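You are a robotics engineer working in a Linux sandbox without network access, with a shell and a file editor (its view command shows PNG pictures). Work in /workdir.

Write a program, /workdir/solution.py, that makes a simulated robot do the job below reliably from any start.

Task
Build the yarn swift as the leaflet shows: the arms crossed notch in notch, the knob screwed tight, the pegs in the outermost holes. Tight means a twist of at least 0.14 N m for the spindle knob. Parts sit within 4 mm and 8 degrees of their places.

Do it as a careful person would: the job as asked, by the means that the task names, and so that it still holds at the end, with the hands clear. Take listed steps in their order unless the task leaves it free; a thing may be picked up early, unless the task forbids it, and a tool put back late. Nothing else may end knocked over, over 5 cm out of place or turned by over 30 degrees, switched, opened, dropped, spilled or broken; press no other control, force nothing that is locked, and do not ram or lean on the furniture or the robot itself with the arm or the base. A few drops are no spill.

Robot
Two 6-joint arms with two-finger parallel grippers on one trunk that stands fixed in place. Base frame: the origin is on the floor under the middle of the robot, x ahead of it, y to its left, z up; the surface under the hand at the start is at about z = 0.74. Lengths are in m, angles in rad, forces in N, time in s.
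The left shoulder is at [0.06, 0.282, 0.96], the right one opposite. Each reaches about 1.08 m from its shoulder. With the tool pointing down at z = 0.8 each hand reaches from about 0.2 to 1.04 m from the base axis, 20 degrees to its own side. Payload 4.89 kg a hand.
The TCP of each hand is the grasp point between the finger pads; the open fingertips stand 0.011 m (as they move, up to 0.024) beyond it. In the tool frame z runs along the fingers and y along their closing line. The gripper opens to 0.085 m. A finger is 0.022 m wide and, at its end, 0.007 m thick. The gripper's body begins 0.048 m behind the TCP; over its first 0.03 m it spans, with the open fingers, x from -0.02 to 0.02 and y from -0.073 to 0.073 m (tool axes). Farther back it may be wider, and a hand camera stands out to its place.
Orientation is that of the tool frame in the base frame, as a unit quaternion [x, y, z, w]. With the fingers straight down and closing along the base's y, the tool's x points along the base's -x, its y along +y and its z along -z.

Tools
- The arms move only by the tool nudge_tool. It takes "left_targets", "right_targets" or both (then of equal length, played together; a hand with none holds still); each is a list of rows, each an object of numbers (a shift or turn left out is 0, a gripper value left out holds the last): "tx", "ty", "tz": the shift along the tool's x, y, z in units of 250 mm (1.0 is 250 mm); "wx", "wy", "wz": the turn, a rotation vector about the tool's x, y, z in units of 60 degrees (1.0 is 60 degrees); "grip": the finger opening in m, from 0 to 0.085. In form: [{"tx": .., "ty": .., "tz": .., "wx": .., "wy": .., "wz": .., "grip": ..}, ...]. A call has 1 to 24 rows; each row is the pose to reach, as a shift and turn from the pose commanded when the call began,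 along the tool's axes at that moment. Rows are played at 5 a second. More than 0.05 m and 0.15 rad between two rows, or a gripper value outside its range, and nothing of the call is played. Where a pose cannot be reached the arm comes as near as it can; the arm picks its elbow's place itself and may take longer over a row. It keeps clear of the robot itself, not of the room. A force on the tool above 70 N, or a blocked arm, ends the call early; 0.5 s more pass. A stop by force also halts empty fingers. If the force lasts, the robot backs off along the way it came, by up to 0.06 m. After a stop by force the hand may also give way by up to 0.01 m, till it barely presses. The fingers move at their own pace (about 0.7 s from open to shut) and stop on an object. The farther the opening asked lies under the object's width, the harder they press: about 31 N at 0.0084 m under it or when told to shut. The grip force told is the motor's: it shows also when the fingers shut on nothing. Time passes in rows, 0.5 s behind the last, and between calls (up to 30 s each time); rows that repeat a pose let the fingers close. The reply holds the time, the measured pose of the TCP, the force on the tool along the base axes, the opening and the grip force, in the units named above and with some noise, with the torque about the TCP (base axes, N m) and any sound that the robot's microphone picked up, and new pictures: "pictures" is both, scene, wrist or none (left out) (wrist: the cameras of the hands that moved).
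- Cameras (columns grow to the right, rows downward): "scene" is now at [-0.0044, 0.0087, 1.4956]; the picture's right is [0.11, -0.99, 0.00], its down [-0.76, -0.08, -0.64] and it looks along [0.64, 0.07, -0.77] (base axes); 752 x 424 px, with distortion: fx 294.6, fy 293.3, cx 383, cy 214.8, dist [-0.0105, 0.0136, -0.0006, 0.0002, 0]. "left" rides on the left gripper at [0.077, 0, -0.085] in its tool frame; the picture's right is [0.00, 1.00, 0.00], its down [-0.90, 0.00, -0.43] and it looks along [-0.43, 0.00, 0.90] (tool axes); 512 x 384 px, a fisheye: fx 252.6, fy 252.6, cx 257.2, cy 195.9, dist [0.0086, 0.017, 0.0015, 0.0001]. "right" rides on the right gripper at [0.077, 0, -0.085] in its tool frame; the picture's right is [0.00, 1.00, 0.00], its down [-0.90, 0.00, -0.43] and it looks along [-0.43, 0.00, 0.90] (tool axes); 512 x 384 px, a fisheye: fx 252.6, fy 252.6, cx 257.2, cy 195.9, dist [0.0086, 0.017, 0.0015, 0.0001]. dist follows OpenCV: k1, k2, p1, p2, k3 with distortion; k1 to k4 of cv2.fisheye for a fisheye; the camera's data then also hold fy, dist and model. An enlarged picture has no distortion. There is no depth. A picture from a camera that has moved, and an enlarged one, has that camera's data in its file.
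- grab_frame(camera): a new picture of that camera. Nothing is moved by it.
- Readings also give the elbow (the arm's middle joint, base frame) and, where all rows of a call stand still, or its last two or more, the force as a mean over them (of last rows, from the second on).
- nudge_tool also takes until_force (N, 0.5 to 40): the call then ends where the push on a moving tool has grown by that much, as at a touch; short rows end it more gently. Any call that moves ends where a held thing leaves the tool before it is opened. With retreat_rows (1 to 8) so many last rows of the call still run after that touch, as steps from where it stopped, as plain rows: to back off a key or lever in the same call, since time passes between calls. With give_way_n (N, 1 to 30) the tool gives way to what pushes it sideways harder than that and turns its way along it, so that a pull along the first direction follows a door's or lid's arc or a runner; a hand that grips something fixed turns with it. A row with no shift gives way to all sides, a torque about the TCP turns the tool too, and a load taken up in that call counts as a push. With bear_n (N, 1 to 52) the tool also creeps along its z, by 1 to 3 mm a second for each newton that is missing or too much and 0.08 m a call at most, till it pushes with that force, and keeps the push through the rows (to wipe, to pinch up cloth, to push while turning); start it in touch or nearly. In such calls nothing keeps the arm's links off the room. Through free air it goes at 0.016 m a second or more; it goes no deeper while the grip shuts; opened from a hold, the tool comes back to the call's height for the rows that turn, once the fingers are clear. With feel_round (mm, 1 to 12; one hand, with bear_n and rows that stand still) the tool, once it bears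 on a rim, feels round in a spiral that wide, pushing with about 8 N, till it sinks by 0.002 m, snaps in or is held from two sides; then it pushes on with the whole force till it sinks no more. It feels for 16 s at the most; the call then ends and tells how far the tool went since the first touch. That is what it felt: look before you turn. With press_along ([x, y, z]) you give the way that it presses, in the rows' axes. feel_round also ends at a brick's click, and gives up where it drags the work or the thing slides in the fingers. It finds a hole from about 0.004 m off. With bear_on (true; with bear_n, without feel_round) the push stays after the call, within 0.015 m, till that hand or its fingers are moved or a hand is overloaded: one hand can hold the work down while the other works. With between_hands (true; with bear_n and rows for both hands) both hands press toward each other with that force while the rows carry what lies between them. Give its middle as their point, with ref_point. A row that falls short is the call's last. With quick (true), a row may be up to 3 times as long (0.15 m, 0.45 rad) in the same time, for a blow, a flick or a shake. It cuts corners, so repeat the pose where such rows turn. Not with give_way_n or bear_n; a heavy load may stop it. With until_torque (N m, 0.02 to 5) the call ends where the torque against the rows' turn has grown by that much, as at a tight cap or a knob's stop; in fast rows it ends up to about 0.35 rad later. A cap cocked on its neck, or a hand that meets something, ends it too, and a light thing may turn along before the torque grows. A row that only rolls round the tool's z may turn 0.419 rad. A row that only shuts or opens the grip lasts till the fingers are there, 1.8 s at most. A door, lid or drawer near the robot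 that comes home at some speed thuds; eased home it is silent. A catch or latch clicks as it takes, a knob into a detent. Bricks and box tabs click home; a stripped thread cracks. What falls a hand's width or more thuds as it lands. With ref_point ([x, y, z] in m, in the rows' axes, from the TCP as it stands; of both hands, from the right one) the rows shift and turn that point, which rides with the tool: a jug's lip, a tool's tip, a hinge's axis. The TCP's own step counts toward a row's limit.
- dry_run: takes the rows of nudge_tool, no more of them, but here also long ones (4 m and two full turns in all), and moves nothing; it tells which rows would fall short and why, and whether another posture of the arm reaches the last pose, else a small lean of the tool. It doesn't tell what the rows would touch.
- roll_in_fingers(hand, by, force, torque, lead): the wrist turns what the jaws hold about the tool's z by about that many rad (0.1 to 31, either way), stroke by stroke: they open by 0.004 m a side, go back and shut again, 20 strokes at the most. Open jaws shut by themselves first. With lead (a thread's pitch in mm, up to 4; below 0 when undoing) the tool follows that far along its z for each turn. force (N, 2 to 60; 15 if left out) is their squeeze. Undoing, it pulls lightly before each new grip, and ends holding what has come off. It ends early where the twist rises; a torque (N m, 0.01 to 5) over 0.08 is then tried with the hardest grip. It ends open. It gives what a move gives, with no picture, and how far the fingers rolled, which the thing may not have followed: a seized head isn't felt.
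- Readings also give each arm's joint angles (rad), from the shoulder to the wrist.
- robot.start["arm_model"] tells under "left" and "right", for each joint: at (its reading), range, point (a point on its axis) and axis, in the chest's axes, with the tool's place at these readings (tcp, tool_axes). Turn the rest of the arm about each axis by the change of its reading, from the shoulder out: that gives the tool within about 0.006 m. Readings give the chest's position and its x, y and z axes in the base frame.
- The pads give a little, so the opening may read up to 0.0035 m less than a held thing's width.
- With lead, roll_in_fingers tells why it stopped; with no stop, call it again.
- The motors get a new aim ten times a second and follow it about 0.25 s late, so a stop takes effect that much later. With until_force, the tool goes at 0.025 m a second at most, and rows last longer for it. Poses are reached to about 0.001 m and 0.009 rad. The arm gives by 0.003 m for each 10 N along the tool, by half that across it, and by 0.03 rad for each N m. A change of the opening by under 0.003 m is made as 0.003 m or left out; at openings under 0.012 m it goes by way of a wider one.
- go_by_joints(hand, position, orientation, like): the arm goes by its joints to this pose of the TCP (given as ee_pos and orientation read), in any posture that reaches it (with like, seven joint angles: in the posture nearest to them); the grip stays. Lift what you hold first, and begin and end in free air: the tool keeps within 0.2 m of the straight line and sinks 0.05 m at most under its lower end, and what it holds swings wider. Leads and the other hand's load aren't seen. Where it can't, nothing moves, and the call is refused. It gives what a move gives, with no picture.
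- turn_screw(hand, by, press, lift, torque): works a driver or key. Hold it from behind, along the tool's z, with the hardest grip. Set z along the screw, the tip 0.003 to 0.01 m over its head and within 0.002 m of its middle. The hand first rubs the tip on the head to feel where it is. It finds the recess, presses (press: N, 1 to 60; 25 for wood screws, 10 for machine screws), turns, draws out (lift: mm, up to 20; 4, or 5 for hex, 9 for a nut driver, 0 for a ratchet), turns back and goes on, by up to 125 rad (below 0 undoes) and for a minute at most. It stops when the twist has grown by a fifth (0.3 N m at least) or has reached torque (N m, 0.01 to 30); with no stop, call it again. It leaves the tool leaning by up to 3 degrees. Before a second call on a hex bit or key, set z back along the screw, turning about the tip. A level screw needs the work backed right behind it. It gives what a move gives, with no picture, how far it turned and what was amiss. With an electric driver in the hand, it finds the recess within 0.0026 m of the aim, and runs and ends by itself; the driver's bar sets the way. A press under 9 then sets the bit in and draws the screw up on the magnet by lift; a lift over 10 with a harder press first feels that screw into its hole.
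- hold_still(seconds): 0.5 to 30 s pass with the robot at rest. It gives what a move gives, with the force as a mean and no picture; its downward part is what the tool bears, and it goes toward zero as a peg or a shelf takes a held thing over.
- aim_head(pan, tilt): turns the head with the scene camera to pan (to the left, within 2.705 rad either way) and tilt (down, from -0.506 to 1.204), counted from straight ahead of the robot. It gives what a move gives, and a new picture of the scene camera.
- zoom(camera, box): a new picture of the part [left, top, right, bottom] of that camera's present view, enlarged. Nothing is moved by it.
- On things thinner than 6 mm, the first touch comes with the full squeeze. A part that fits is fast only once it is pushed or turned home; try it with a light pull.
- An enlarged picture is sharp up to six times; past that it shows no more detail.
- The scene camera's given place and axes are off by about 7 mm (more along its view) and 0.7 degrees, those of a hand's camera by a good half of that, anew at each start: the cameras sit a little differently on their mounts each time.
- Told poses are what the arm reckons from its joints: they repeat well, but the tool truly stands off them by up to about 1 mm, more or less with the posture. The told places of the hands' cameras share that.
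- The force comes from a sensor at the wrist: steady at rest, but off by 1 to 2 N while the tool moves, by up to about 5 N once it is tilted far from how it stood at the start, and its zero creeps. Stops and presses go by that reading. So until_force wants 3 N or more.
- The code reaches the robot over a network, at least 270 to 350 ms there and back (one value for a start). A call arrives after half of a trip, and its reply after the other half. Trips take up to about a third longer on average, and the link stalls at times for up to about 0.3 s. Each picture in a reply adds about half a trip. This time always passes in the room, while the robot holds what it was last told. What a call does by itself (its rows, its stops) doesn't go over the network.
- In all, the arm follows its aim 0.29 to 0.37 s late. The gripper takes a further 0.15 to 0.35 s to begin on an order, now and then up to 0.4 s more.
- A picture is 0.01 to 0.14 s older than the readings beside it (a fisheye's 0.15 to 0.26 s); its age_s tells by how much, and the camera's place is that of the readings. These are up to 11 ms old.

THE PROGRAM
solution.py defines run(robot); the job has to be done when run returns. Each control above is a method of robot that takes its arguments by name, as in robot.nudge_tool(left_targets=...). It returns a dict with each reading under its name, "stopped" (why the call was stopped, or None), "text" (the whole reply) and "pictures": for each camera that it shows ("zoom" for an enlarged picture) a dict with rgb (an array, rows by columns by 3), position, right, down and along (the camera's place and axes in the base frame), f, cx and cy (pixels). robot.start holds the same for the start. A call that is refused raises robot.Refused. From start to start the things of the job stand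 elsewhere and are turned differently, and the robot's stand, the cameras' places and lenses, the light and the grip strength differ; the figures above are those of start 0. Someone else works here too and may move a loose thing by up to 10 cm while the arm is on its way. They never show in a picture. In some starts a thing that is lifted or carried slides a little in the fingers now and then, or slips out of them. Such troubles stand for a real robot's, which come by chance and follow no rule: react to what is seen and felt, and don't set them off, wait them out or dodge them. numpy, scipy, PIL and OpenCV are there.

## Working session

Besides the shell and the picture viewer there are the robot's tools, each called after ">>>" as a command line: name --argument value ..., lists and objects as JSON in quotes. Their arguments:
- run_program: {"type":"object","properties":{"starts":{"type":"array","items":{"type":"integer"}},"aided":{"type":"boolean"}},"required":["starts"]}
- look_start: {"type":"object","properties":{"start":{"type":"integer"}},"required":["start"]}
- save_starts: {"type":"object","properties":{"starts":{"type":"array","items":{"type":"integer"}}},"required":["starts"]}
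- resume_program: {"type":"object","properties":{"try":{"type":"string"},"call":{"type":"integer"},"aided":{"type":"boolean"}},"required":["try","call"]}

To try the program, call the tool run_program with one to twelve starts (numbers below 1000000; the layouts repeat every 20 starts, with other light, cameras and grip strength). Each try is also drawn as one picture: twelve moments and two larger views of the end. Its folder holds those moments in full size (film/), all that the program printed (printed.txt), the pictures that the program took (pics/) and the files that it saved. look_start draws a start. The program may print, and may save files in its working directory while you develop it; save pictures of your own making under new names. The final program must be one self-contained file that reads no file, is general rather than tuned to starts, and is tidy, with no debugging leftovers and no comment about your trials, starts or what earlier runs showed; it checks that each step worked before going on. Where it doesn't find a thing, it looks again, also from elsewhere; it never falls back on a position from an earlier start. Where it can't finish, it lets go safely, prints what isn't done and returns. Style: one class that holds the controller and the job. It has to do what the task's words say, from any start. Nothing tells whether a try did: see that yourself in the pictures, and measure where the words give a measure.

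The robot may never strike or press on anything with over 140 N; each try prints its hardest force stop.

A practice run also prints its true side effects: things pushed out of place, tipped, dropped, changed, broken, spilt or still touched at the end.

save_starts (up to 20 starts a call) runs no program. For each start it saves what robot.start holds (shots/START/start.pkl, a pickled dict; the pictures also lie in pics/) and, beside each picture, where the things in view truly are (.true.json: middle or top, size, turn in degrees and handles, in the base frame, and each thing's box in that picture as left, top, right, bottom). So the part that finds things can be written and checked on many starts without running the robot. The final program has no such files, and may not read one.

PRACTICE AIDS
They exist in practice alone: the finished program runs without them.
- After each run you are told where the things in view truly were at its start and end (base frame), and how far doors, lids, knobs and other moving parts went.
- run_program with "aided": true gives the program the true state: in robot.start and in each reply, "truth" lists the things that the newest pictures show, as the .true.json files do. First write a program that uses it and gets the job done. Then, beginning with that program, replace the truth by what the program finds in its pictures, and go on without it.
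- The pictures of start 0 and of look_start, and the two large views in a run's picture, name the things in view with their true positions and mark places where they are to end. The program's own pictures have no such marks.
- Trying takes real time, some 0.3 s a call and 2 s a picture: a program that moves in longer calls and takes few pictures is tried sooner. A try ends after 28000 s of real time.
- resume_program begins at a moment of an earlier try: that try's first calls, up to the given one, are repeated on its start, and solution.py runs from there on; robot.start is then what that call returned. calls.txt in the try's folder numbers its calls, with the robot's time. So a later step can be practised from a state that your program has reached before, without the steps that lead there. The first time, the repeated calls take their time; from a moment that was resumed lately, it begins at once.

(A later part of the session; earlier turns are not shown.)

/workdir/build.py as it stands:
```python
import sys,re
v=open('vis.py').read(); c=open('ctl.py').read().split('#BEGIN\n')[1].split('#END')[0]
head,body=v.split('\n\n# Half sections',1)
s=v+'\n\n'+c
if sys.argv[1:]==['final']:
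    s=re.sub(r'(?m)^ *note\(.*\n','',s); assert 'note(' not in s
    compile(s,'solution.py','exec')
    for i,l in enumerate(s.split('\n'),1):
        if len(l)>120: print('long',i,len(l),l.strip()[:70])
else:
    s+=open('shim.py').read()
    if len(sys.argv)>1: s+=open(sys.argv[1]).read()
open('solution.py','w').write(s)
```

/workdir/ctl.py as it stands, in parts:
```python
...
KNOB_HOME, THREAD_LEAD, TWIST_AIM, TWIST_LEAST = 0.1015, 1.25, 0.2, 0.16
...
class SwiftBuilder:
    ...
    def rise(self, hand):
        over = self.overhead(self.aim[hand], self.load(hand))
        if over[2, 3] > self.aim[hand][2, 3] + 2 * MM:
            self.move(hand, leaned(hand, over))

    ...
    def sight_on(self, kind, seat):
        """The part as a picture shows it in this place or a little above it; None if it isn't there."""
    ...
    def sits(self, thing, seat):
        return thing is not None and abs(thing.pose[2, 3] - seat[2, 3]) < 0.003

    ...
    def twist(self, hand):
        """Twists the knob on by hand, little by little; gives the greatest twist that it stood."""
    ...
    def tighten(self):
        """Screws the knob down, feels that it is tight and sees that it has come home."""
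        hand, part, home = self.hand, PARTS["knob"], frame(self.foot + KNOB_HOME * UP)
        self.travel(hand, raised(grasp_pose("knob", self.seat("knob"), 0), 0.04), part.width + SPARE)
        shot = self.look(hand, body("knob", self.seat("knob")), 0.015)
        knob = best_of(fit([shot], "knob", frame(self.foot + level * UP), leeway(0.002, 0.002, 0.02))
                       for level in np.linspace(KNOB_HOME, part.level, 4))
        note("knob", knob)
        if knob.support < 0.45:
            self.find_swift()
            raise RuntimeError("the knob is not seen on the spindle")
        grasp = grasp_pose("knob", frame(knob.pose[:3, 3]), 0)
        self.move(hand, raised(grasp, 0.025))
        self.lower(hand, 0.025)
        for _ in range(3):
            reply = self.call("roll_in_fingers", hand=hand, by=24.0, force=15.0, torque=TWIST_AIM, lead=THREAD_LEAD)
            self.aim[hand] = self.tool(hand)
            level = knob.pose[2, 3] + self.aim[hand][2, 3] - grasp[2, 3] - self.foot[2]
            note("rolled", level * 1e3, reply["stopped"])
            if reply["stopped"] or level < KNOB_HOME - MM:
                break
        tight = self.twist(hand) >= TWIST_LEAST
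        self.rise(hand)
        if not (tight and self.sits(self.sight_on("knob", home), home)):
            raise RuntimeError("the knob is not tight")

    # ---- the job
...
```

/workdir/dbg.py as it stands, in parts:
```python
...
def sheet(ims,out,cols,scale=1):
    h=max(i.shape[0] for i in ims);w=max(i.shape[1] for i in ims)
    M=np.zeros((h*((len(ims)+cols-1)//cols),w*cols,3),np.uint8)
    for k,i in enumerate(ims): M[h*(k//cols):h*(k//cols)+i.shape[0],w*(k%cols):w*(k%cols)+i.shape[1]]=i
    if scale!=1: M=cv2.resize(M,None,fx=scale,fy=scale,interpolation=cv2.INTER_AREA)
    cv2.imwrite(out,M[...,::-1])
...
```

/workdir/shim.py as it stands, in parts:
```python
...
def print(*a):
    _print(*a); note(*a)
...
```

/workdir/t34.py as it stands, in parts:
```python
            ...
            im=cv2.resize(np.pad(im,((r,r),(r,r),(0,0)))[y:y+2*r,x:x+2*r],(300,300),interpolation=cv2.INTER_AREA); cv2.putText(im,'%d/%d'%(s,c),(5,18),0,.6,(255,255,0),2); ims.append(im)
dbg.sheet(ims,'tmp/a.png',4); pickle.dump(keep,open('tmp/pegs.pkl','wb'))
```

>>> run_program --starts '[30,31,32,33,34,35,36,37,38,39]'

```text
start 30: the program ran to its end; ended at 814 s after 324 calls; force stops 0; side effects: none; picture: runs/025_start30/film.png
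truly, at the start (base frame, m): swift foot middle [0.66, 0.038, 0.797], turned -90.0 degrees; spindle column middle [0.528, 0.357, 0.767], turned -96.0 degrees; thrust ring middle [0.539, 0.457, 0.749], turned -96.0 degrees; nylon collar middle [0.474, -0.335, 0.749], turned 169.0 degrees; swift arm middle [0.46, 0.038, 0.762], turned -90.0 degrees; swift arm middle [0.51, 0.038, 0.762], turned -90.0 degrees; swift peg middle [0.628, 0.442, 0.791], turned -96.0 degrees; yarn roller middle [0.707, 0.433, 0.772], turned -96.0 degrees; swift peg middle [0.618, 0.353, 0.791], turned -96.0 degrees; yarn roller middle [0.698, 0.344, 0.772], turned -96.0 degrees; swift peg middle [0.599, -0.292, 0.791], turned -88.0 degrees; yarn roller middle [0.549, -0.279, 0.772], turned -1.0 degrees; swift peg middle [0.603, -0.382, 0.791], turned -88.0 degrees; yarn roller middle [0.717, -0.358, 0.772], turned -106.0 degrees; spindle knob middle [0.549, -0.359, 0.757], turned -26.0 degrees; spindle parts tray middle [0.623, 0.397, 0.751], turned -96.0 degrees
truly, at the end (base frame, m): swift foot middle [0.66, 0.038, 0.797], turned -90.0 degrees; spindle column middle [0.66, 0.038, 0.784], turned -118.0 degrees; thrust ring middle [0.66, 0.038, 0.811], turned -118.0 degrees; nylon collar middle [0.66, 0.038, 0.837], turned -175.0 degrees; swift arm middle [0.66, 0.038, 0.824], turned 90.0 degrees; swift arm middle [0.66, 0.038, 0.824], turned 0.0 degrees; swift peg middle [0.825, 0.038, 0.861], turned -114.0 degrees; yarn roller middle [0.66, 0.202, 0.866], turned -104.0 degrees; swift peg middle [0.659, 0.203, 0.861], turned -105.0 degrees; yarn roller middle [0.826, 0.038, 0.866], turned -113.0 degrees; swift peg middle [0.495, 0.038, 0.861], turned -53.0 degrees; yarn roller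 middle [0.66, -0.128, 0.866], turned 14.0 degrees; swift peg middle [0.66, -0.128, 0.861], turned -73.0 degrees; yarn roller middle [0.496, 0.038, 0.866], turned -77.0 degrees; spindle knob middle [0.66, 0.038, 0.854], turned 8.0 degrees; swift peg tray middle [0.601, -0.337, 0.751], turned -88.0 degrees
The swift is built.

start 31: the program ran to its end; ended at 825 s after 320 calls; force stops 0; side effects: none; picture: runs/025_start31/film.png
truly, at the start (base frame, m): swift foot middle [0.61, 0.088, 0.797], turned -90.0 degrees; spindle column middle [0.488, 0.392, 0.767], turned -79.0 degrees; thrust ring middle [0.469, 0.49, 0.749], turned -79.0 degrees; nylon collar middle [0.632, -0.335, 0.749], turned -32.0 degrees; swift arm middle [0.41, 0.088, 0.762], turned -90.0 degrees; swift arm middle [0.46, 0.088, 0.762], turned -90.0 degrees; swift peg middle [0.558, 0.502, 0.791], turned -79.0 degrees; yarn roller middle [0.636, 0.518, 0.772], turned -79.0 degrees; swift peg middle [0.576, 0.414, 0.791], turned -79.0 degrees; yarn roller middle [0.654, 0.43, 0.772], turned -79.0 degrees; swift peg middle [0.55, -0.197, 0.791], turned -90.0 degrees; yarn roller middle [0.676, -0.219, 0.772], turned 71.0 degrees; swift peg middle [0.55, -0.287, 0.791], turned -90.0 degrees; yarn roller middle [0.607, -0.265, 0.772], turned 61.0 degrees; spindle knob middle [0.44, -0.254, 0.757], turned -15.0 degrees; spindle parts tray middle [0.567, 0.458, 0.751], turned -79.0 degrees
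truly, at the end (base frame, m): swift foot middle [0.61, 0.088, 0.797], turned -90.0 degrees; spindle column middle [0.61, 0.088, 0.784], turned -98.0 degrees; thrust ring middle [0.61, 0.088, 0.811], turned -98.0 degrees; nylon collar middle [0.61, 0.088, 0.837], turned 90.0 degrees; swift arm middle [0.61, 0.088, 0.824], turned -90.0 degrees; swift arm middle [0.61, 0.088, 0.824], turned -1.0 degrees; swift peg middle [0.775, 0.085, 0.861], turned -94.0 degrees; yarn roller middle [0.611, 0.252, 0.866], turned -82.0 degrees; swift peg middle [0.611, 0.253, 0.861], turned -81.0 degrees; yarn roller middle [0.775, 0.085, 0.866], turned -94.0 degrees; swift peg middle [0.446, 0.091, 0.861], turned -50.0 degrees; yarn roller middle [0.609, -0.078, 0.866], turned 87.0 degrees; swift peg middle [0.608, -0.078, 0.861], turned -71.0 degrees; yarn roller middle [0.446, 0.092, 0.866], turned 109.0 degrees; spindle knob middle [0.61, 0.088, 0.854], turned -13.0 degrees; spindle parts tray middle [0.567, 0.458, 0.751], turned -79.0 degrees
The swift is built.

start 32: the program ran to its end; ended at 813 s after 321 calls; force stops 0; side effects: none; picture: runs/025_start32/film.png
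truly, at the start (base frame, m): swift foot middle [0.61, -0.012, 0.797], turned -90.0 degrees; spindle column middle [0.49, 0.298, 0.767], turned -86.0 degrees; thrust ring middle [0.484, 0.398, 0.749], turned -86.0 degrees; nylon collar middle [0.428, -0.275, 0.749], turned 115.0 degrees; swift arm middle [0.417, -0.01, 0.762], turned -92.0 degrees; swift arm middle [0.467, -0.012, 0.762], turned -92.0 degrees; swift peg middle [0.574, 0.399, 0.791], turned -86.0 degrees; yarn roller middle [0.654, 0.404, 0.772], turned -86.0 degrees; swift peg middle [0.579, 0.309, 0.791], turned -86.0 degrees; yarn roller middle [0.659, 0.314, 0.772], turned -86.0 degrees; swift peg middle [0.55, -0.297, 0.791], turned -90.0 degrees; yarn roller middle [0.622, -0.32, 0.772], turned -177.0 degrees; swift peg middle [0.55, -0.387, 0.791], turned -90.0 degrees; yarn roller middle [0.664, -0.397, 0.772], turned 59.0 degrees; spindle knob middle [0.577, -0.435, 0.757], turned -142.0 degrees; spindle parts tray middle [0.577, 0.354, 0.751], turned -86.0 degrees
truly, at the end (base frame, m): swift foot middle [0.61, -0.012, 0.797], turned -90.0 degrees; spindle column middle [0.61, -0.012, 0.784], turned -113.0 degrees; thrust ring middle [0.61, -0.012, 0.811], turned -113.0 degrees; nylon collar middle [0.61, -0.012, 0.837], turned 138.0 degrees; swift arm middle [0.61, -0.012, 0.824], turned -89.0 degrees; swift arm middle [0.61, -0.012, 0.824], turned 1.0 degrees; swift peg middle [0.445, -0.015, 0.861], turned -121.0 degrees; yarn roller middle [0.608, 0.152, 0.866], turned -99.0 degrees; swift peg middle [0.608, 0.153, 0.861], turned -99.0 degrees; yarn roller middle [0.446, -0.015, 0.866], turned -121.0 degrees; swift peg middle [0.775, -0.01, 0.861], turned -70.0 degrees; yarn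 roller middle [0.613, -0.178, 0.866], turned -166.0 degrees; swift peg middle [0.612, -0.178, 0.861], turned -79.0 degrees; yarn roller middle [0.776, -0.01, 0.866], turned 87.0 degrees; spindle knob middle [0.61, -0.012, 0.854], turned -33.0 degrees; spindle parts tray middle [0.577, 0.354, 0.751], turned -86.0 degrees
The swift is built.

start 33: the program ran to its end; ended at 828 s after 326 calls; force stops 0; side effects: none; picture: runs/025_start33/film.png
truly, at the start (base frame, m): swift foot middle [0.66, -0.062, 0.797], turned -90.0 degrees; spindle column middle [0.523, 0.242, 0.767], turned -94.0 degrees; thrust ring middle [0.529, 0.342, 0.749], turned -94.0 degrees; nylon collar middle [0.47, -0.399, 0.749], turned -173.0 degrees; swift arm middle [0.45, -0.069, 0.762], turned -89.0 degrees; swift arm middle [0.5, -0.068, 0.762], turned -89.0 degrees; swift peg middle [0.619, 0.331, 0.791], turned -94.0 degrees; yarn roller middle [0.699, 0.326, 0.772], turned -94.0 degrees; swift peg middle [0.613, 0.241, 0.791], turned -94.0 degrees; yarn roller middle [0.693, 0.236, 0.772], turned -94.0 degrees; swift peg middle [0.582, -0.356, 0.791], turned -87.0 degrees; yarn roller middle [0.525, -0.335, 0.772], turned 170.0 degrees; swift peg middle [0.586, -0.446, 0.791], turned -87.0 degrees; yarn roller middle [0.471, -0.309, 0.772], turned -61.0 degrees; spindle knob middle [0.641, -0.394, 0.757], turned -13.0 degrees; spindle parts tray middle [0.616, 0.286, 0.751], turned -94.0 degrees
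truly, at the end (base frame, m): swift foot middle [0.66, -0.062, 0.797], turned -90.0 degrees; spindle column middle [0.66, -0.063, 0.784], turned -123.0 degrees; thrust ring middle [0.66, -0.062, 0.811], turned -110.0 degrees; nylon collar middle [0.66, -0.062, 0.837], turned -153.0 degrees; swift arm middle [0.66, -0.062, 0.824], turned -89.0 degrees; swift arm middle [0.66, -0.062, 0.824], turned 1.0 degrees; swift peg middle [0.495, -0.064, 0.861], turned -130.0 degrees; yarn roller middle [0.658, 0.102, 0.866], turned -111.0 degrees; swift peg middle [0.658, 0.103, 0.861], turned -110.0 degrees; yarn roller middle [0.495, -0.065, 0.866], turned -130.0 degrees; swift peg middle [0.824, -0.06, 0.861], turned -71.0 degrees; yarn roller middle [0.824, -0.06, 0.866], turned -175.0 degrees; swift peg middle [0.662, -0.228, 0.861], turned -82.0 degrees; yarn roller middle [0.662, -0.227, 0.866], turned -61.0 degrees; spindle knob middle [0.66, -0.062, 0.854], turned 0.0 degrees; spindle parts tray middle [0.616, 0.286, 0.751], turned -94.0 degrees
Trouble with the ring: the ring is not where it was
The swift is built.

start 34: the program ran to its end; ended at 844 s after 330 calls; force stops 0; side effects: none; picture: runs/025_start34/film.png
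truly, at the start (base frame, m): swift foot middle [0.61, 0.088, 0.797], turned -90.0 degrees; spindle column middle [0.465, 0.395, 0.767], turned -89.0 degrees; thrust ring middle [0.462, 0.495, 0.749], turned -89.0 degrees; nylon collar middle [0.475, -0.161, 0.749], turned -104.0 degrees; swift arm middle [0.41, 0.088, 0.762], turned -90.0 degrees; swift arm middle [0.46, 0.088, 0.762], turned -90.0 degrees; swift peg middle [0.552, 0.492, 0.791], turned -89.0 degrees; yarn roller middle [0.632, 0.494, 0.772], turned -89.0 degrees; swift peg middle [0.555, 0.402, 0.791], turned -89.0 degrees; yarn roller middle [0.635, 0.404, 0.772], turned -89.0 degrees; swift peg middle [0.55, -0.197, 0.791], turned -90.0 degrees; yarn roller middle [0.448, -0.278, 0.772], turned -161.0 degrees; swift peg middle [0.55, -0.287, 0.791], turned -90.0 degrees; yarn roller middle [0.68, -0.294, 0.772], turned 171.0 degrees; spindle knob middle [0.466, -0.337, 0.757], turned -141.0 degrees; spindle parts tray middle [0.554, 0.447, 0.751], turned -89.0 degrees
truly, at the end (base frame, m): swift foot middle [0.61, 0.088, 0.797], turned -90.0 degrees; spindle column middle [0.611, 0.088, 0.784], turned -107.0 degrees; thrust ring middle [0.61, 0.088, 0.811], turned -107.0 degrees; nylon collar middle [0.61, 0.088, 0.837], turned -7.0 degrees; swift arm middle [0.609, 0.088, 0.824], turned -89.0 degrees; swift arm middle [0.61, 0.088, 0.824], turned 0.0 degrees; swift peg middle [0.775, 0.088, 0.861], turned -104.0 degrees; yarn roller middle [0.608, 0.252, 0.866], turned -92.0 degrees; swift peg middle [0.607, 0.252, 0.861], turned -92.0 degrees; yarn roller middle [0.774, 0.088, 0.866], turned -104.0 degrees; swift peg middle [0.445, 0.088, 0.861], turned -49.0 degrees; yarn roller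 middle [0.611, -0.077, 0.866], turned -137.0 degrees; swift peg middle [0.611, -0.078, 0.861], turned -70.0 degrees; yarn roller middle [0.445, 0.089, 0.866], turned -148.0 degrees; spindle knob middle [0.61, 0.088, 0.854], turned -18.0 degrees; spindle parts tray middle [0.554, 0.447, 0.751], turned -89.0 degrees
The swift is built.

start 35: the program ran to its end; ended at 826 s after 327 calls; force stops 0; side effects: none; picture: runs/025_start35/film.png
truly, at the start (base frame, m): swift foot middle [0.56, -0.012, 0.797], turned -90.0 degrees; spindle column middle [0.404, 0.268, 0.767], turned -90.0 degrees; thrust ring middle [0.404, 0.368, 0.749], turned -90.0 degrees; nylon collar middle [0.41, -0.253, 0.749], turned -74.0 degrees; swift arm middle [0.369, -0.012, 0.762], turned -92.0 degrees; swift arm middle [0.419, -0.013, 0.762], turned -92.0 degrees; swift peg middle [0.494, 0.363, 0.791], turned -90.0 degrees; yarn roller middle [0.574, 0.364, 0.772], turned -90.0 degrees; swift peg middle [0.494, 0.273, 0.791], turned -90.0 degrees; yarn roller middle [0.574, 0.274, 0.772], turned -90.0 degrees; swift peg middle [0.5, -0.297, 0.791], turned -90.0 degrees; yarn roller middle [0.526, -0.204, 0.767], turned 115.0 degrees; swift peg middle [0.5, -0.387, 0.791], turned -90.0 degrees; yarn roller middle [0.619, -0.363, 0.772], turned -70.0 degrees; spindle knob middle [0.382, -0.423, 0.757], turned 170.0 degrees; yarn swift leaflet middle [0.835, 0.048, 0.873], turned -92.0 degrees
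truly, at the end (base frame, m): swift foot middle [0.56, -0.012, 0.797], turned -90.0 degrees; spindle column middle [0.56, -0.012, 0.784], turned -118.0 degrees; thrust ring middle [0.56, -0.012, 0.811], turned -119.0 degrees; nylon collar middle [0.56, -0.012, 0.837], turned 38.0 degrees; swift arm middle [0.56, -0.012, 0.824], turned -90.0 degrees; swift arm middle [0.56, -0.012, 0.824], turned 0.0 degrees; swift peg middle [0.396, -0.013, 0.861], turned -128.0 degrees; yarn roller middle [0.56, 0.153, 0.866], turned -104.0 degrees; swift peg middle [0.56, 0.153, 0.861], turned -104.0 degrees; yarn roller middle [0.396, -0.013, 0.866], turned -128.0 degrees; swift peg middle [0.725, -0.011, 0.861], turned -67.0 degrees; yarn roller middle [0.56, -0.177, 0.866], turned 125.0 degrees; swift peg middle [0.559, -0.177, 0.861], turned -78.0 degrees; yarn roller middle [0.724, -0.01, 0.866], turned -45.0 degrees; spindle knob middle [0.56, -0.012, 0.854], turned -155.0 degrees; spindle parts tray middle [0.494, 0.318, 0.751], turned -90.0 degrees
The swift is built.

start 36: the program ran to its end; ended at 826 s after 320 calls; force stops 0; side effects: none; picture: runs/025_start36/film.png
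truly, at the start (base frame, m): 
truly, at the end (base frame, m): swift foot middle [0.642, 0.037, 0.797], turned -91.0 degrees; spindle column middle [0.642, 0.037, 0.784], turned -120.0 degrees; thrust ring middle [0.642, 0.037, 0.811], turned -124.0 degrees; nylon collar middle [0.642, 0.037, 0.837], turned -36.0 degrees; swift arm middle [0.642, 0.037, 0.824], turned -90.0 degrees; swift arm middle [0.642, 0.037, 0.824], turned 0.0 degrees; swift peg middle [0.807, 0.037, 0.861], turned -125.0 degrees; yarn roller middle [0.642, 0.201, 0.866], turned -106.0 degrees; swift peg middle [0.642, 0.202, 0.861], turned -106.0 degrees; yarn roller middle [0.807, 0.037, 0.866], turned -116.0 degrees; swift peg middle [0.477, 0.037, 0.861], turned -56.0 degrees; yarn roller middle [0.642, -0.129, 0.866], turned -69.0 degrees; swift peg middle [0.641, -0.129, 0.861], turned -64.0 degrees; yarn roller middle [0.478, 0.037, 0.866], turned -168.0 degrees; spindle knob middle [0.642, 0.037, 0.854], turned 17.0 degrees; spindle parts tray middle [0.616, 0.391, 0.751], turned -98.0 degrees
The swift is built.

start 37: the program ran to its end; ended at 826 s after 323 calls; force stops 0; side effects: none; picture: runs/025_start37/film.png
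truly, at the start (base frame, m): swift foot middle [0.71, -0.012, 0.797], turned -90.0 degrees; spindle column middle [0.594, 0.297, 0.767], turned -84.0 degrees; thrust ring middle [0.583, 0.396, 0.749], turned -84.0 degrees; nylon collar middle [0.557, -0.335, 0.749], turned 85.0 degrees; swift arm middle [0.51, -0.012, 0.762], turned -90.0 degrees; swift arm middle [0.56, -0.012, 0.762], turned -90.0 degrees; swift peg middle [0.673, 0.401, 0.791], turned -84.0 degrees; yarn roller middle [0.753, 0.41, 0.772], turned -84.0 degrees; swift peg middle [0.683, 0.312, 0.791], turned -84.0 degrees; yarn roller middle [0.763, 0.321, 0.772], turned -84.0 degrees; swift peg middle [0.651, -0.326, 0.791], turned -91.0 degrees; yarn roller middle [0.741, -0.351, 0.772], turned 36.0 degrees; swift peg middle [0.649, -0.416, 0.791], turned -91.0 degrees; yarn roller middle [0.64, -0.273, 0.772], turned -129.0 degrees; spindle knob middle [0.713, -0.426, 0.757], turned 80.0 degrees; swift peg tray middle [0.65, -0.371, 0.751], turned -91.0 degrees
truly, at the end (base frame, m): swift foot middle [0.71, -0.012, 0.797], turned -90.0 degrees; spindle column middle [0.71, -0.012, 0.784], turned -107.0 degrees; thrust ring middle [0.71, -0.012, 0.811], turned -107.0 degrees; nylon collar middle [0.71, -0.012, 0.837], turned 108.0 degrees; swift arm middle [0.709, -0.012, 0.824], turned -90.0 degrees; swift arm middle [0.71, -0.012, 0.824], turned -1.0 degrees; swift peg middle [0.544, -0.01, 0.861], turned -112.0 degrees; yarn roller middle [0.709, 0.153, 0.866], turned -95.0 degrees; swift peg middle [0.71, 0.153, 0.861], turned -95.0 degrees; yarn roller middle [0.545, -0.01, 0.866], turned -113.0 degrees; swift peg middle [0.875, -0.013, 0.861], turned -73.0 degrees; yarn roller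 middle [0.874, -0.013, 0.866], turned 53.0 degrees; swift peg middle [0.708, -0.177, 0.861], turned -82.0 degrees; yarn roller middle [0.708, -0.177, 0.866], turned -119.0 degrees; spindle knob middle [0.71, -0.012, 0.854], turned 65.0 degrees; spindle parts tray middle [0.678, 0.356, 0.751], turned -84.0 degrees
The swift is built.

start 38: the program ran to its end; ended at 919 s after 344 calls; force stops 0; side effects: none; picture: runs/025_start38/film.png
truly, at the start (base frame, m): 
truly, at the end (base frame, m): swift foot middle [0.61, -0.112, 0.797], turned -90.0 degrees; spindle column middle [0.61, -0.111, 0.784], turned 84.0 degrees; thrust ring middle [0.61, -0.112, 0.811], turned -110.0 degrees; nylon collar middle [0.61, -0.112, 0.837], turned -58.0 degrees; swift arm middle [0.61, -0.112, 0.824], turned -90.0 degrees; swift arm middle [0.61, -0.112, 0.824], turned 0.0 degrees; swift peg middle [0.445, -0.112, 0.861], turned -118.0 degrees; yarn roller middle [0.609, 0.052, 0.866], turned -99.0 degrees; swift peg middle [0.609, 0.052, 0.861], turned -98.0 degrees; yarn roller middle [0.445, -0.112, 0.866], turned -119.0 degrees; swift peg middle [0.775, -0.113, 0.861], turned -75.0 degrees; yarn roller middle [0.61, -0.277, 0.866], turned -23.0 degrees; swift peg middle [0.61, -0.277, 0.861], turned -88.0 degrees; yarn roller middle [0.775, -0.113, 0.866], turned -126.0 degrees; spindle knob middle [0.61, -0.112, 0.854], turned 64.0 degrees; spindle parts tray middle [0.558, 0.261, 0.751], turned -76.0 degrees
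Trouble with the column: the column has left the fingers
The swift is built.

start 39: the program ran to its end; ended at 813 s after 323 calls; force stops 0; side effects: none; picture: runs/025_start39/film.png
truly, at the start (base frame, m): 
truly, at the end (base frame, m): swift foot middle [0.66, -0.062, 0.797], turned -90.0 degrees; spindle column middle [0.66, -0.062, 0.784], turned -111.0 degrees; thrust ring middle [0.66, -0.062, 0.811], turned -111.0 degrees; nylon collar middle [0.66, -0.062, 0.837], turned -117.0 degrees; swift arm middle [0.66, -0.062, 0.824], turned -90.0 degrees; swift arm middle [0.66, -0.062, 0.824], turned 0.0 degrees; swift peg middle [0.495, -0.062, 0.861], turned -119.0 degrees; yarn roller middle [0.659, 0.102, 0.866], turned -99.0 degrees; swift peg middle [0.659, 0.102, 0.861], turned -98.0 degrees; yarn roller middle [0.495, -0.063, 0.866], turned -119.0 degrees; swift peg middle [0.825, -0.063, 0.861], turned -74.0 degrees; yarn roller middle [0.661, -0.227, 0.866], turned -17.0 degrees; swift peg middle [0.66, -0.228, 0.861], turned -110.0 degrees; yarn roller middle [0.826, -0.063, 0.866], turned 128.0 degrees; spindle knob middle [0.66, -0.062, 0.854], turned 17.0 degrees; spindle parts tray middle [0.607, 0.317, 0.751], turned -83.0 degrees
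The swift is built.
```

```bash
cd /workdir; cp solution.py tmp/solution_025_final.py; ls runs/025_start38 runs/025_start38/film; python3 -c "
from PIL import Image
im=Image.open('runs/025_start38/film.png'); print(im.size)"; grep -n -B2 -A14 roll_in runs/025_start38/calls.txt | head -30
```

```text
runs/025_start38:
calls.txt
film
film.png
pics
printed.txt
solution.py

runs/025_start38/film:
00_0s.png
01_19s.png
02_58s.png
03_87s.png
04_122s.png
05_185s.png
06_234s.png
07_328s.png
08_408s.png
09_613s.png
10_848s.png
11_919s.png
(1280, 1000)
196-196 435.2 s nudge_tool
197-197 438.0 s nudge_tool
198:198 507.4 s roll_in_fingers
199:199 575.1 s roll_in_fingers
200:200 612.6 s roll_in_fingers
201-201 615.4 s nudge_tool
202-202 617.3 s nudge_tool
203-203 619.2 s nudge_tool
204-204 620.6 s nudge_tool
205-205 621.0 s zoom
206-206 623.3 s nudge_tool
207-207 623.7 s grab_frame
208-208 628.9 s nudge_tool
209-209 629.3 s zoom
210-210 632.0 s nudge_tool
211-211 633.5 s nudge_tool
212-212 633.9 s zoom
213-213 635.6 s nudge_tool
214-214 638.8 s nudge_tool
```

View /workdir/runs/025_start38/film.png

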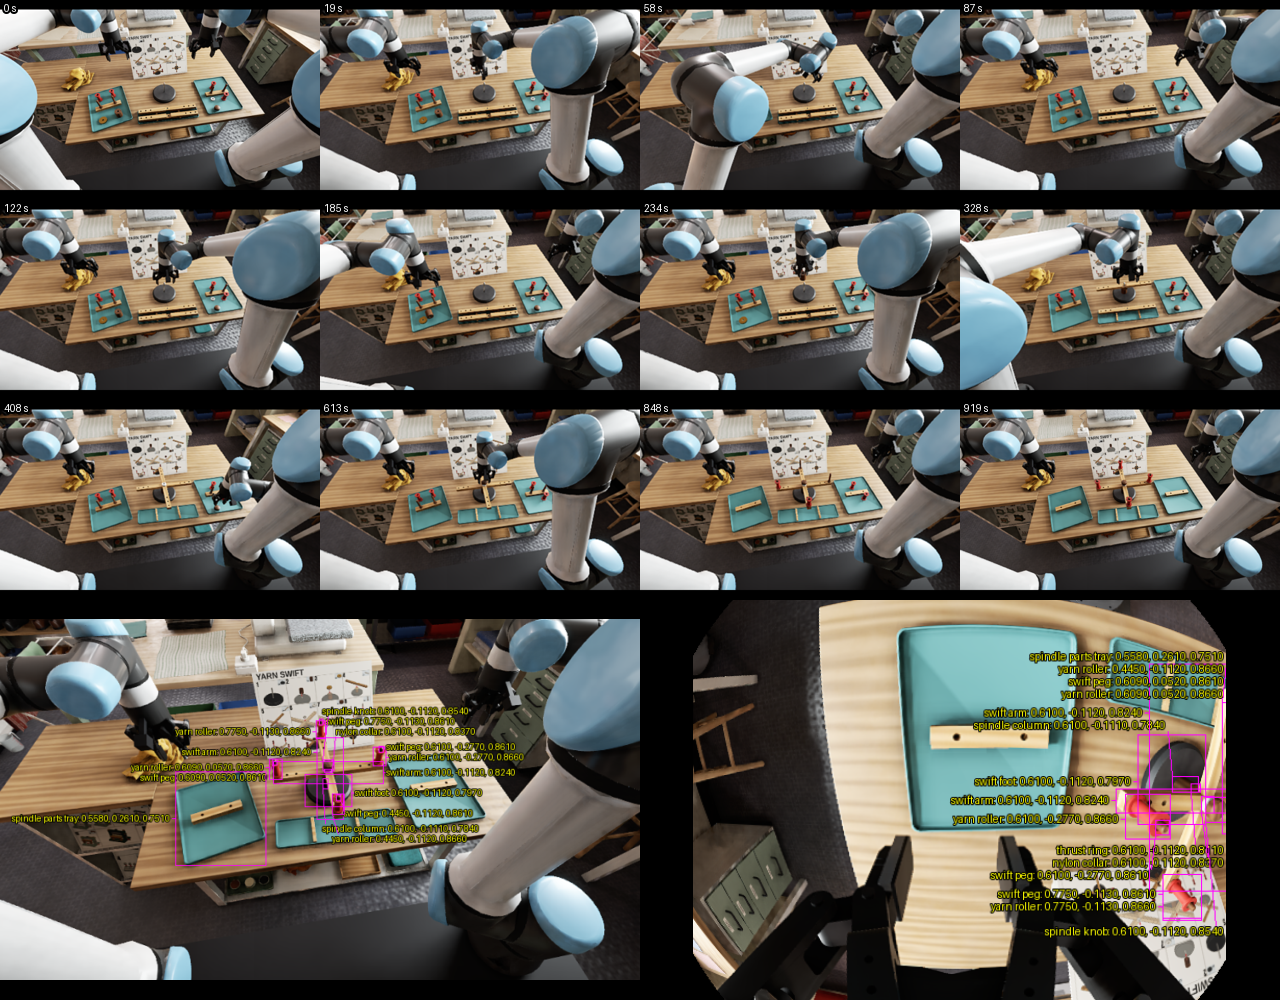

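```bash
cd /workdir; cat > ends.py <<'E'
import sys,glob,cv2,numpy as np,dbg
from PIL import Image
ims=[]
for d in sorted(glob.glob('runs/%s_start*'%sys.argv[1]),key=lambda d:int(d.split('start')[1])):
    im=np.array(Image.open(sorted(glob.glob(d+'/film/*.png'))[-1]).convert('RGB')); h,w=im.shape[:2]
    im=cv2.resize(im[int(h*.12):int(h*.85),int(w*.22):int(w*.82)],None,fx=1,fy=1).copy(); cv2.putText(im,d.split('start')[1],(5,22),0,.8,(255,255,0),2); ims.append(im)
dbg.sheet(ims,'tmp/a.png',4); print(ims[0].shape)
E
python3 ends.py 025
```

```text
(292, 384, 3)
```

View /workdir/tmp/a.png

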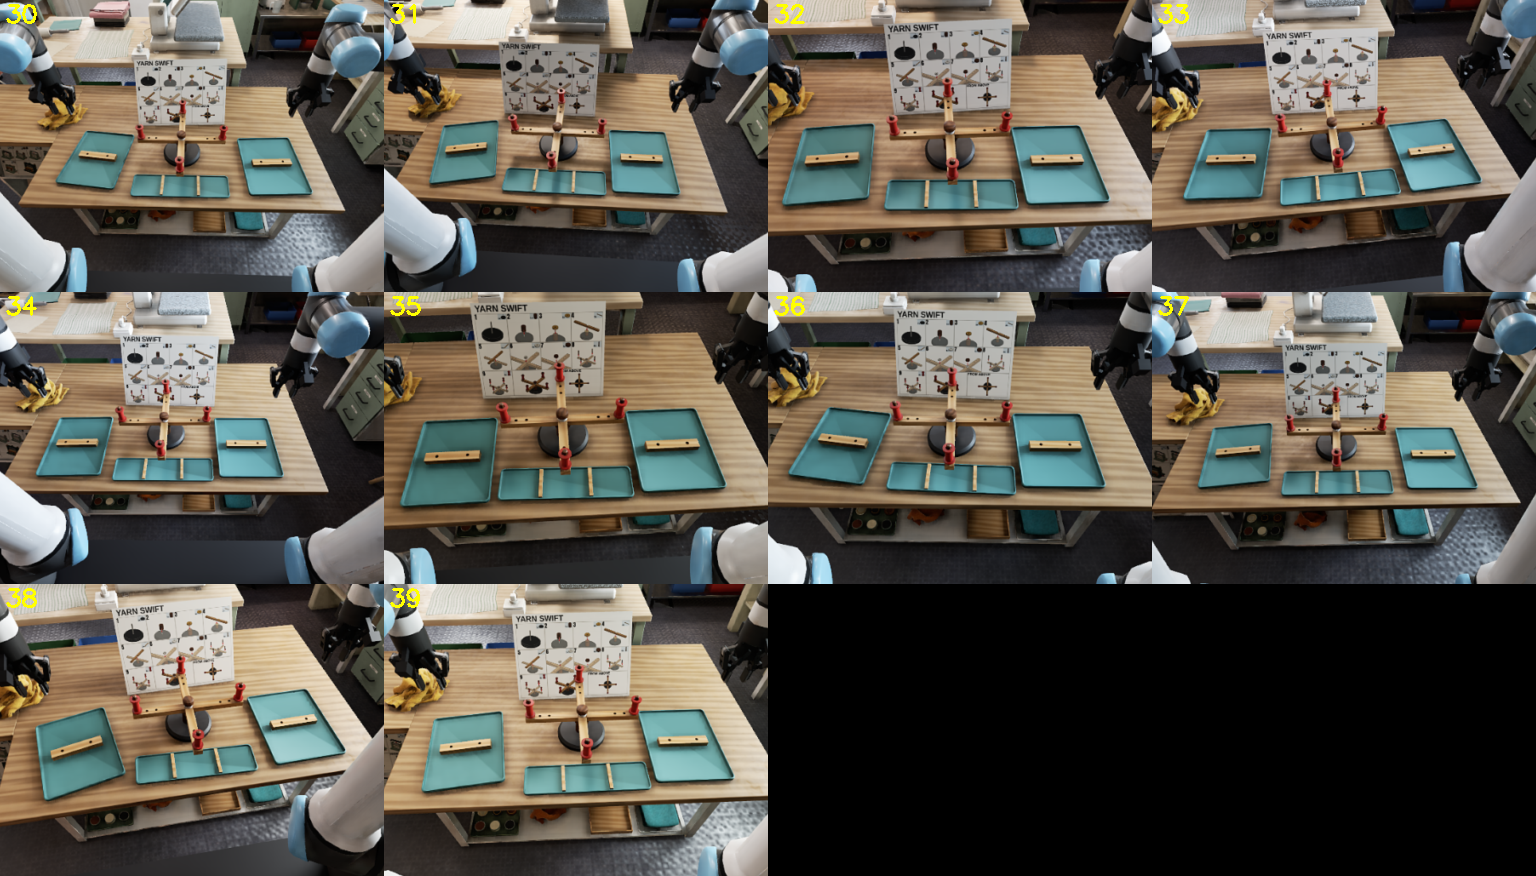

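```bash
cd /workdir; python3 - <<'E'
s=open('ctl.py').read()
def rep(a,b):
    global s
    assert s.count(a)==1,a
    s=s.replace(a,b)
rep('''        tight = self.twist(hand) >= TWIST_LEAST
        self.rise(hand)
        if not (tight and self.sits(self.sight_on("knob", home), home)):
            raise RuntimeError("the knob is not tight")
''','''        twist = self.twist(hand)
        self.rise(hand)
        if twist < TWIST_LEAST or not self.sits(self.sight_on("knob", home), home):
            raise RuntimeError("the knob is not tight")
        print("The knob is tight at %.2f N m." % twist)
''')
open('ctl.py','w').write(s)
E
python3 build.py final; diff tmp/solution_025_final.py solution.py; grep -n "#" solution.py | cut -c1-150; grep -n "print(" solution.py
python3 - <<'E'
import ast,re
src=open('/workdir/solution.py').read(); t=ast.parse(src)
names=[n.name for n in ast.walk(t) if isinstance(n,(ast.FunctionDef,ast.ClassDef))]
for n in t.body:
    if isinstance(n,ast.Assign): names+=[x.id for g in n.targets for x in ast.walk(g) if isinstance(x,ast.Name)]
    if isinstance(n,(ast.Import,ast.ImportFrom)): names+=[(a.asname or a.name) for a in n.names]
print('unused:',[n for n in names if len(re.findall(r'\b%s\b'%n,src))<2], 'classes:',[n.name for n in t.body if isinstance(n,ast.ClassDef)])
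E
```

```text
1378c1378
<         tight = self.twist(hand) >= TWIST_LEAST
---
>         twist = self.twist(hand)
1380c1380
<         if not (tight and self.sits(self.sight_on("knob", home), home)):
---
>         if twist < TWIST_LEAST or not self.sits(self.sight_on("knob", home), home):
1381a1382
>         print("The knob is tight at %.2f N m." % twist)
17:# Half sections of the turned parts: (radius, height) in mm.
30:# A short stretch of an arm: the arm, the stretch's origin on it, and how far it reaches either way.
347:# hold: the fingertips' height over the part's bottom; level: that bottom's height over the bench once it is put on;
348:# slack: how far short of that it may be let go; falls: the angles at which it can come to rest when it has toppled.
360:# Where a lying part is pinched so that the other hand finds room on it: (height along its axis, width there).
654:    # ---- moving
775:    # ---- looking
1046:    # ---- picking up and letting go
1202:    # ---- putting in place
1384:    # ---- the job
1177:                print("While clearing the hands: %s" % trouble)
1332:                print("Trouble with the %s: %s" % (kind, trouble))
1382:        print("The knob is tight at %.2f N m." % twist)
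1392:                print("Once more, as %s" % trouble)
1417:            print("Stopped: %s. Not done: %s." % (trouble, ", ".join(name for name, _ in steps)))
1419:            print("The swift is built.")
unused: ['run', '__init__'] classes: ['SwiftBuilder']
```

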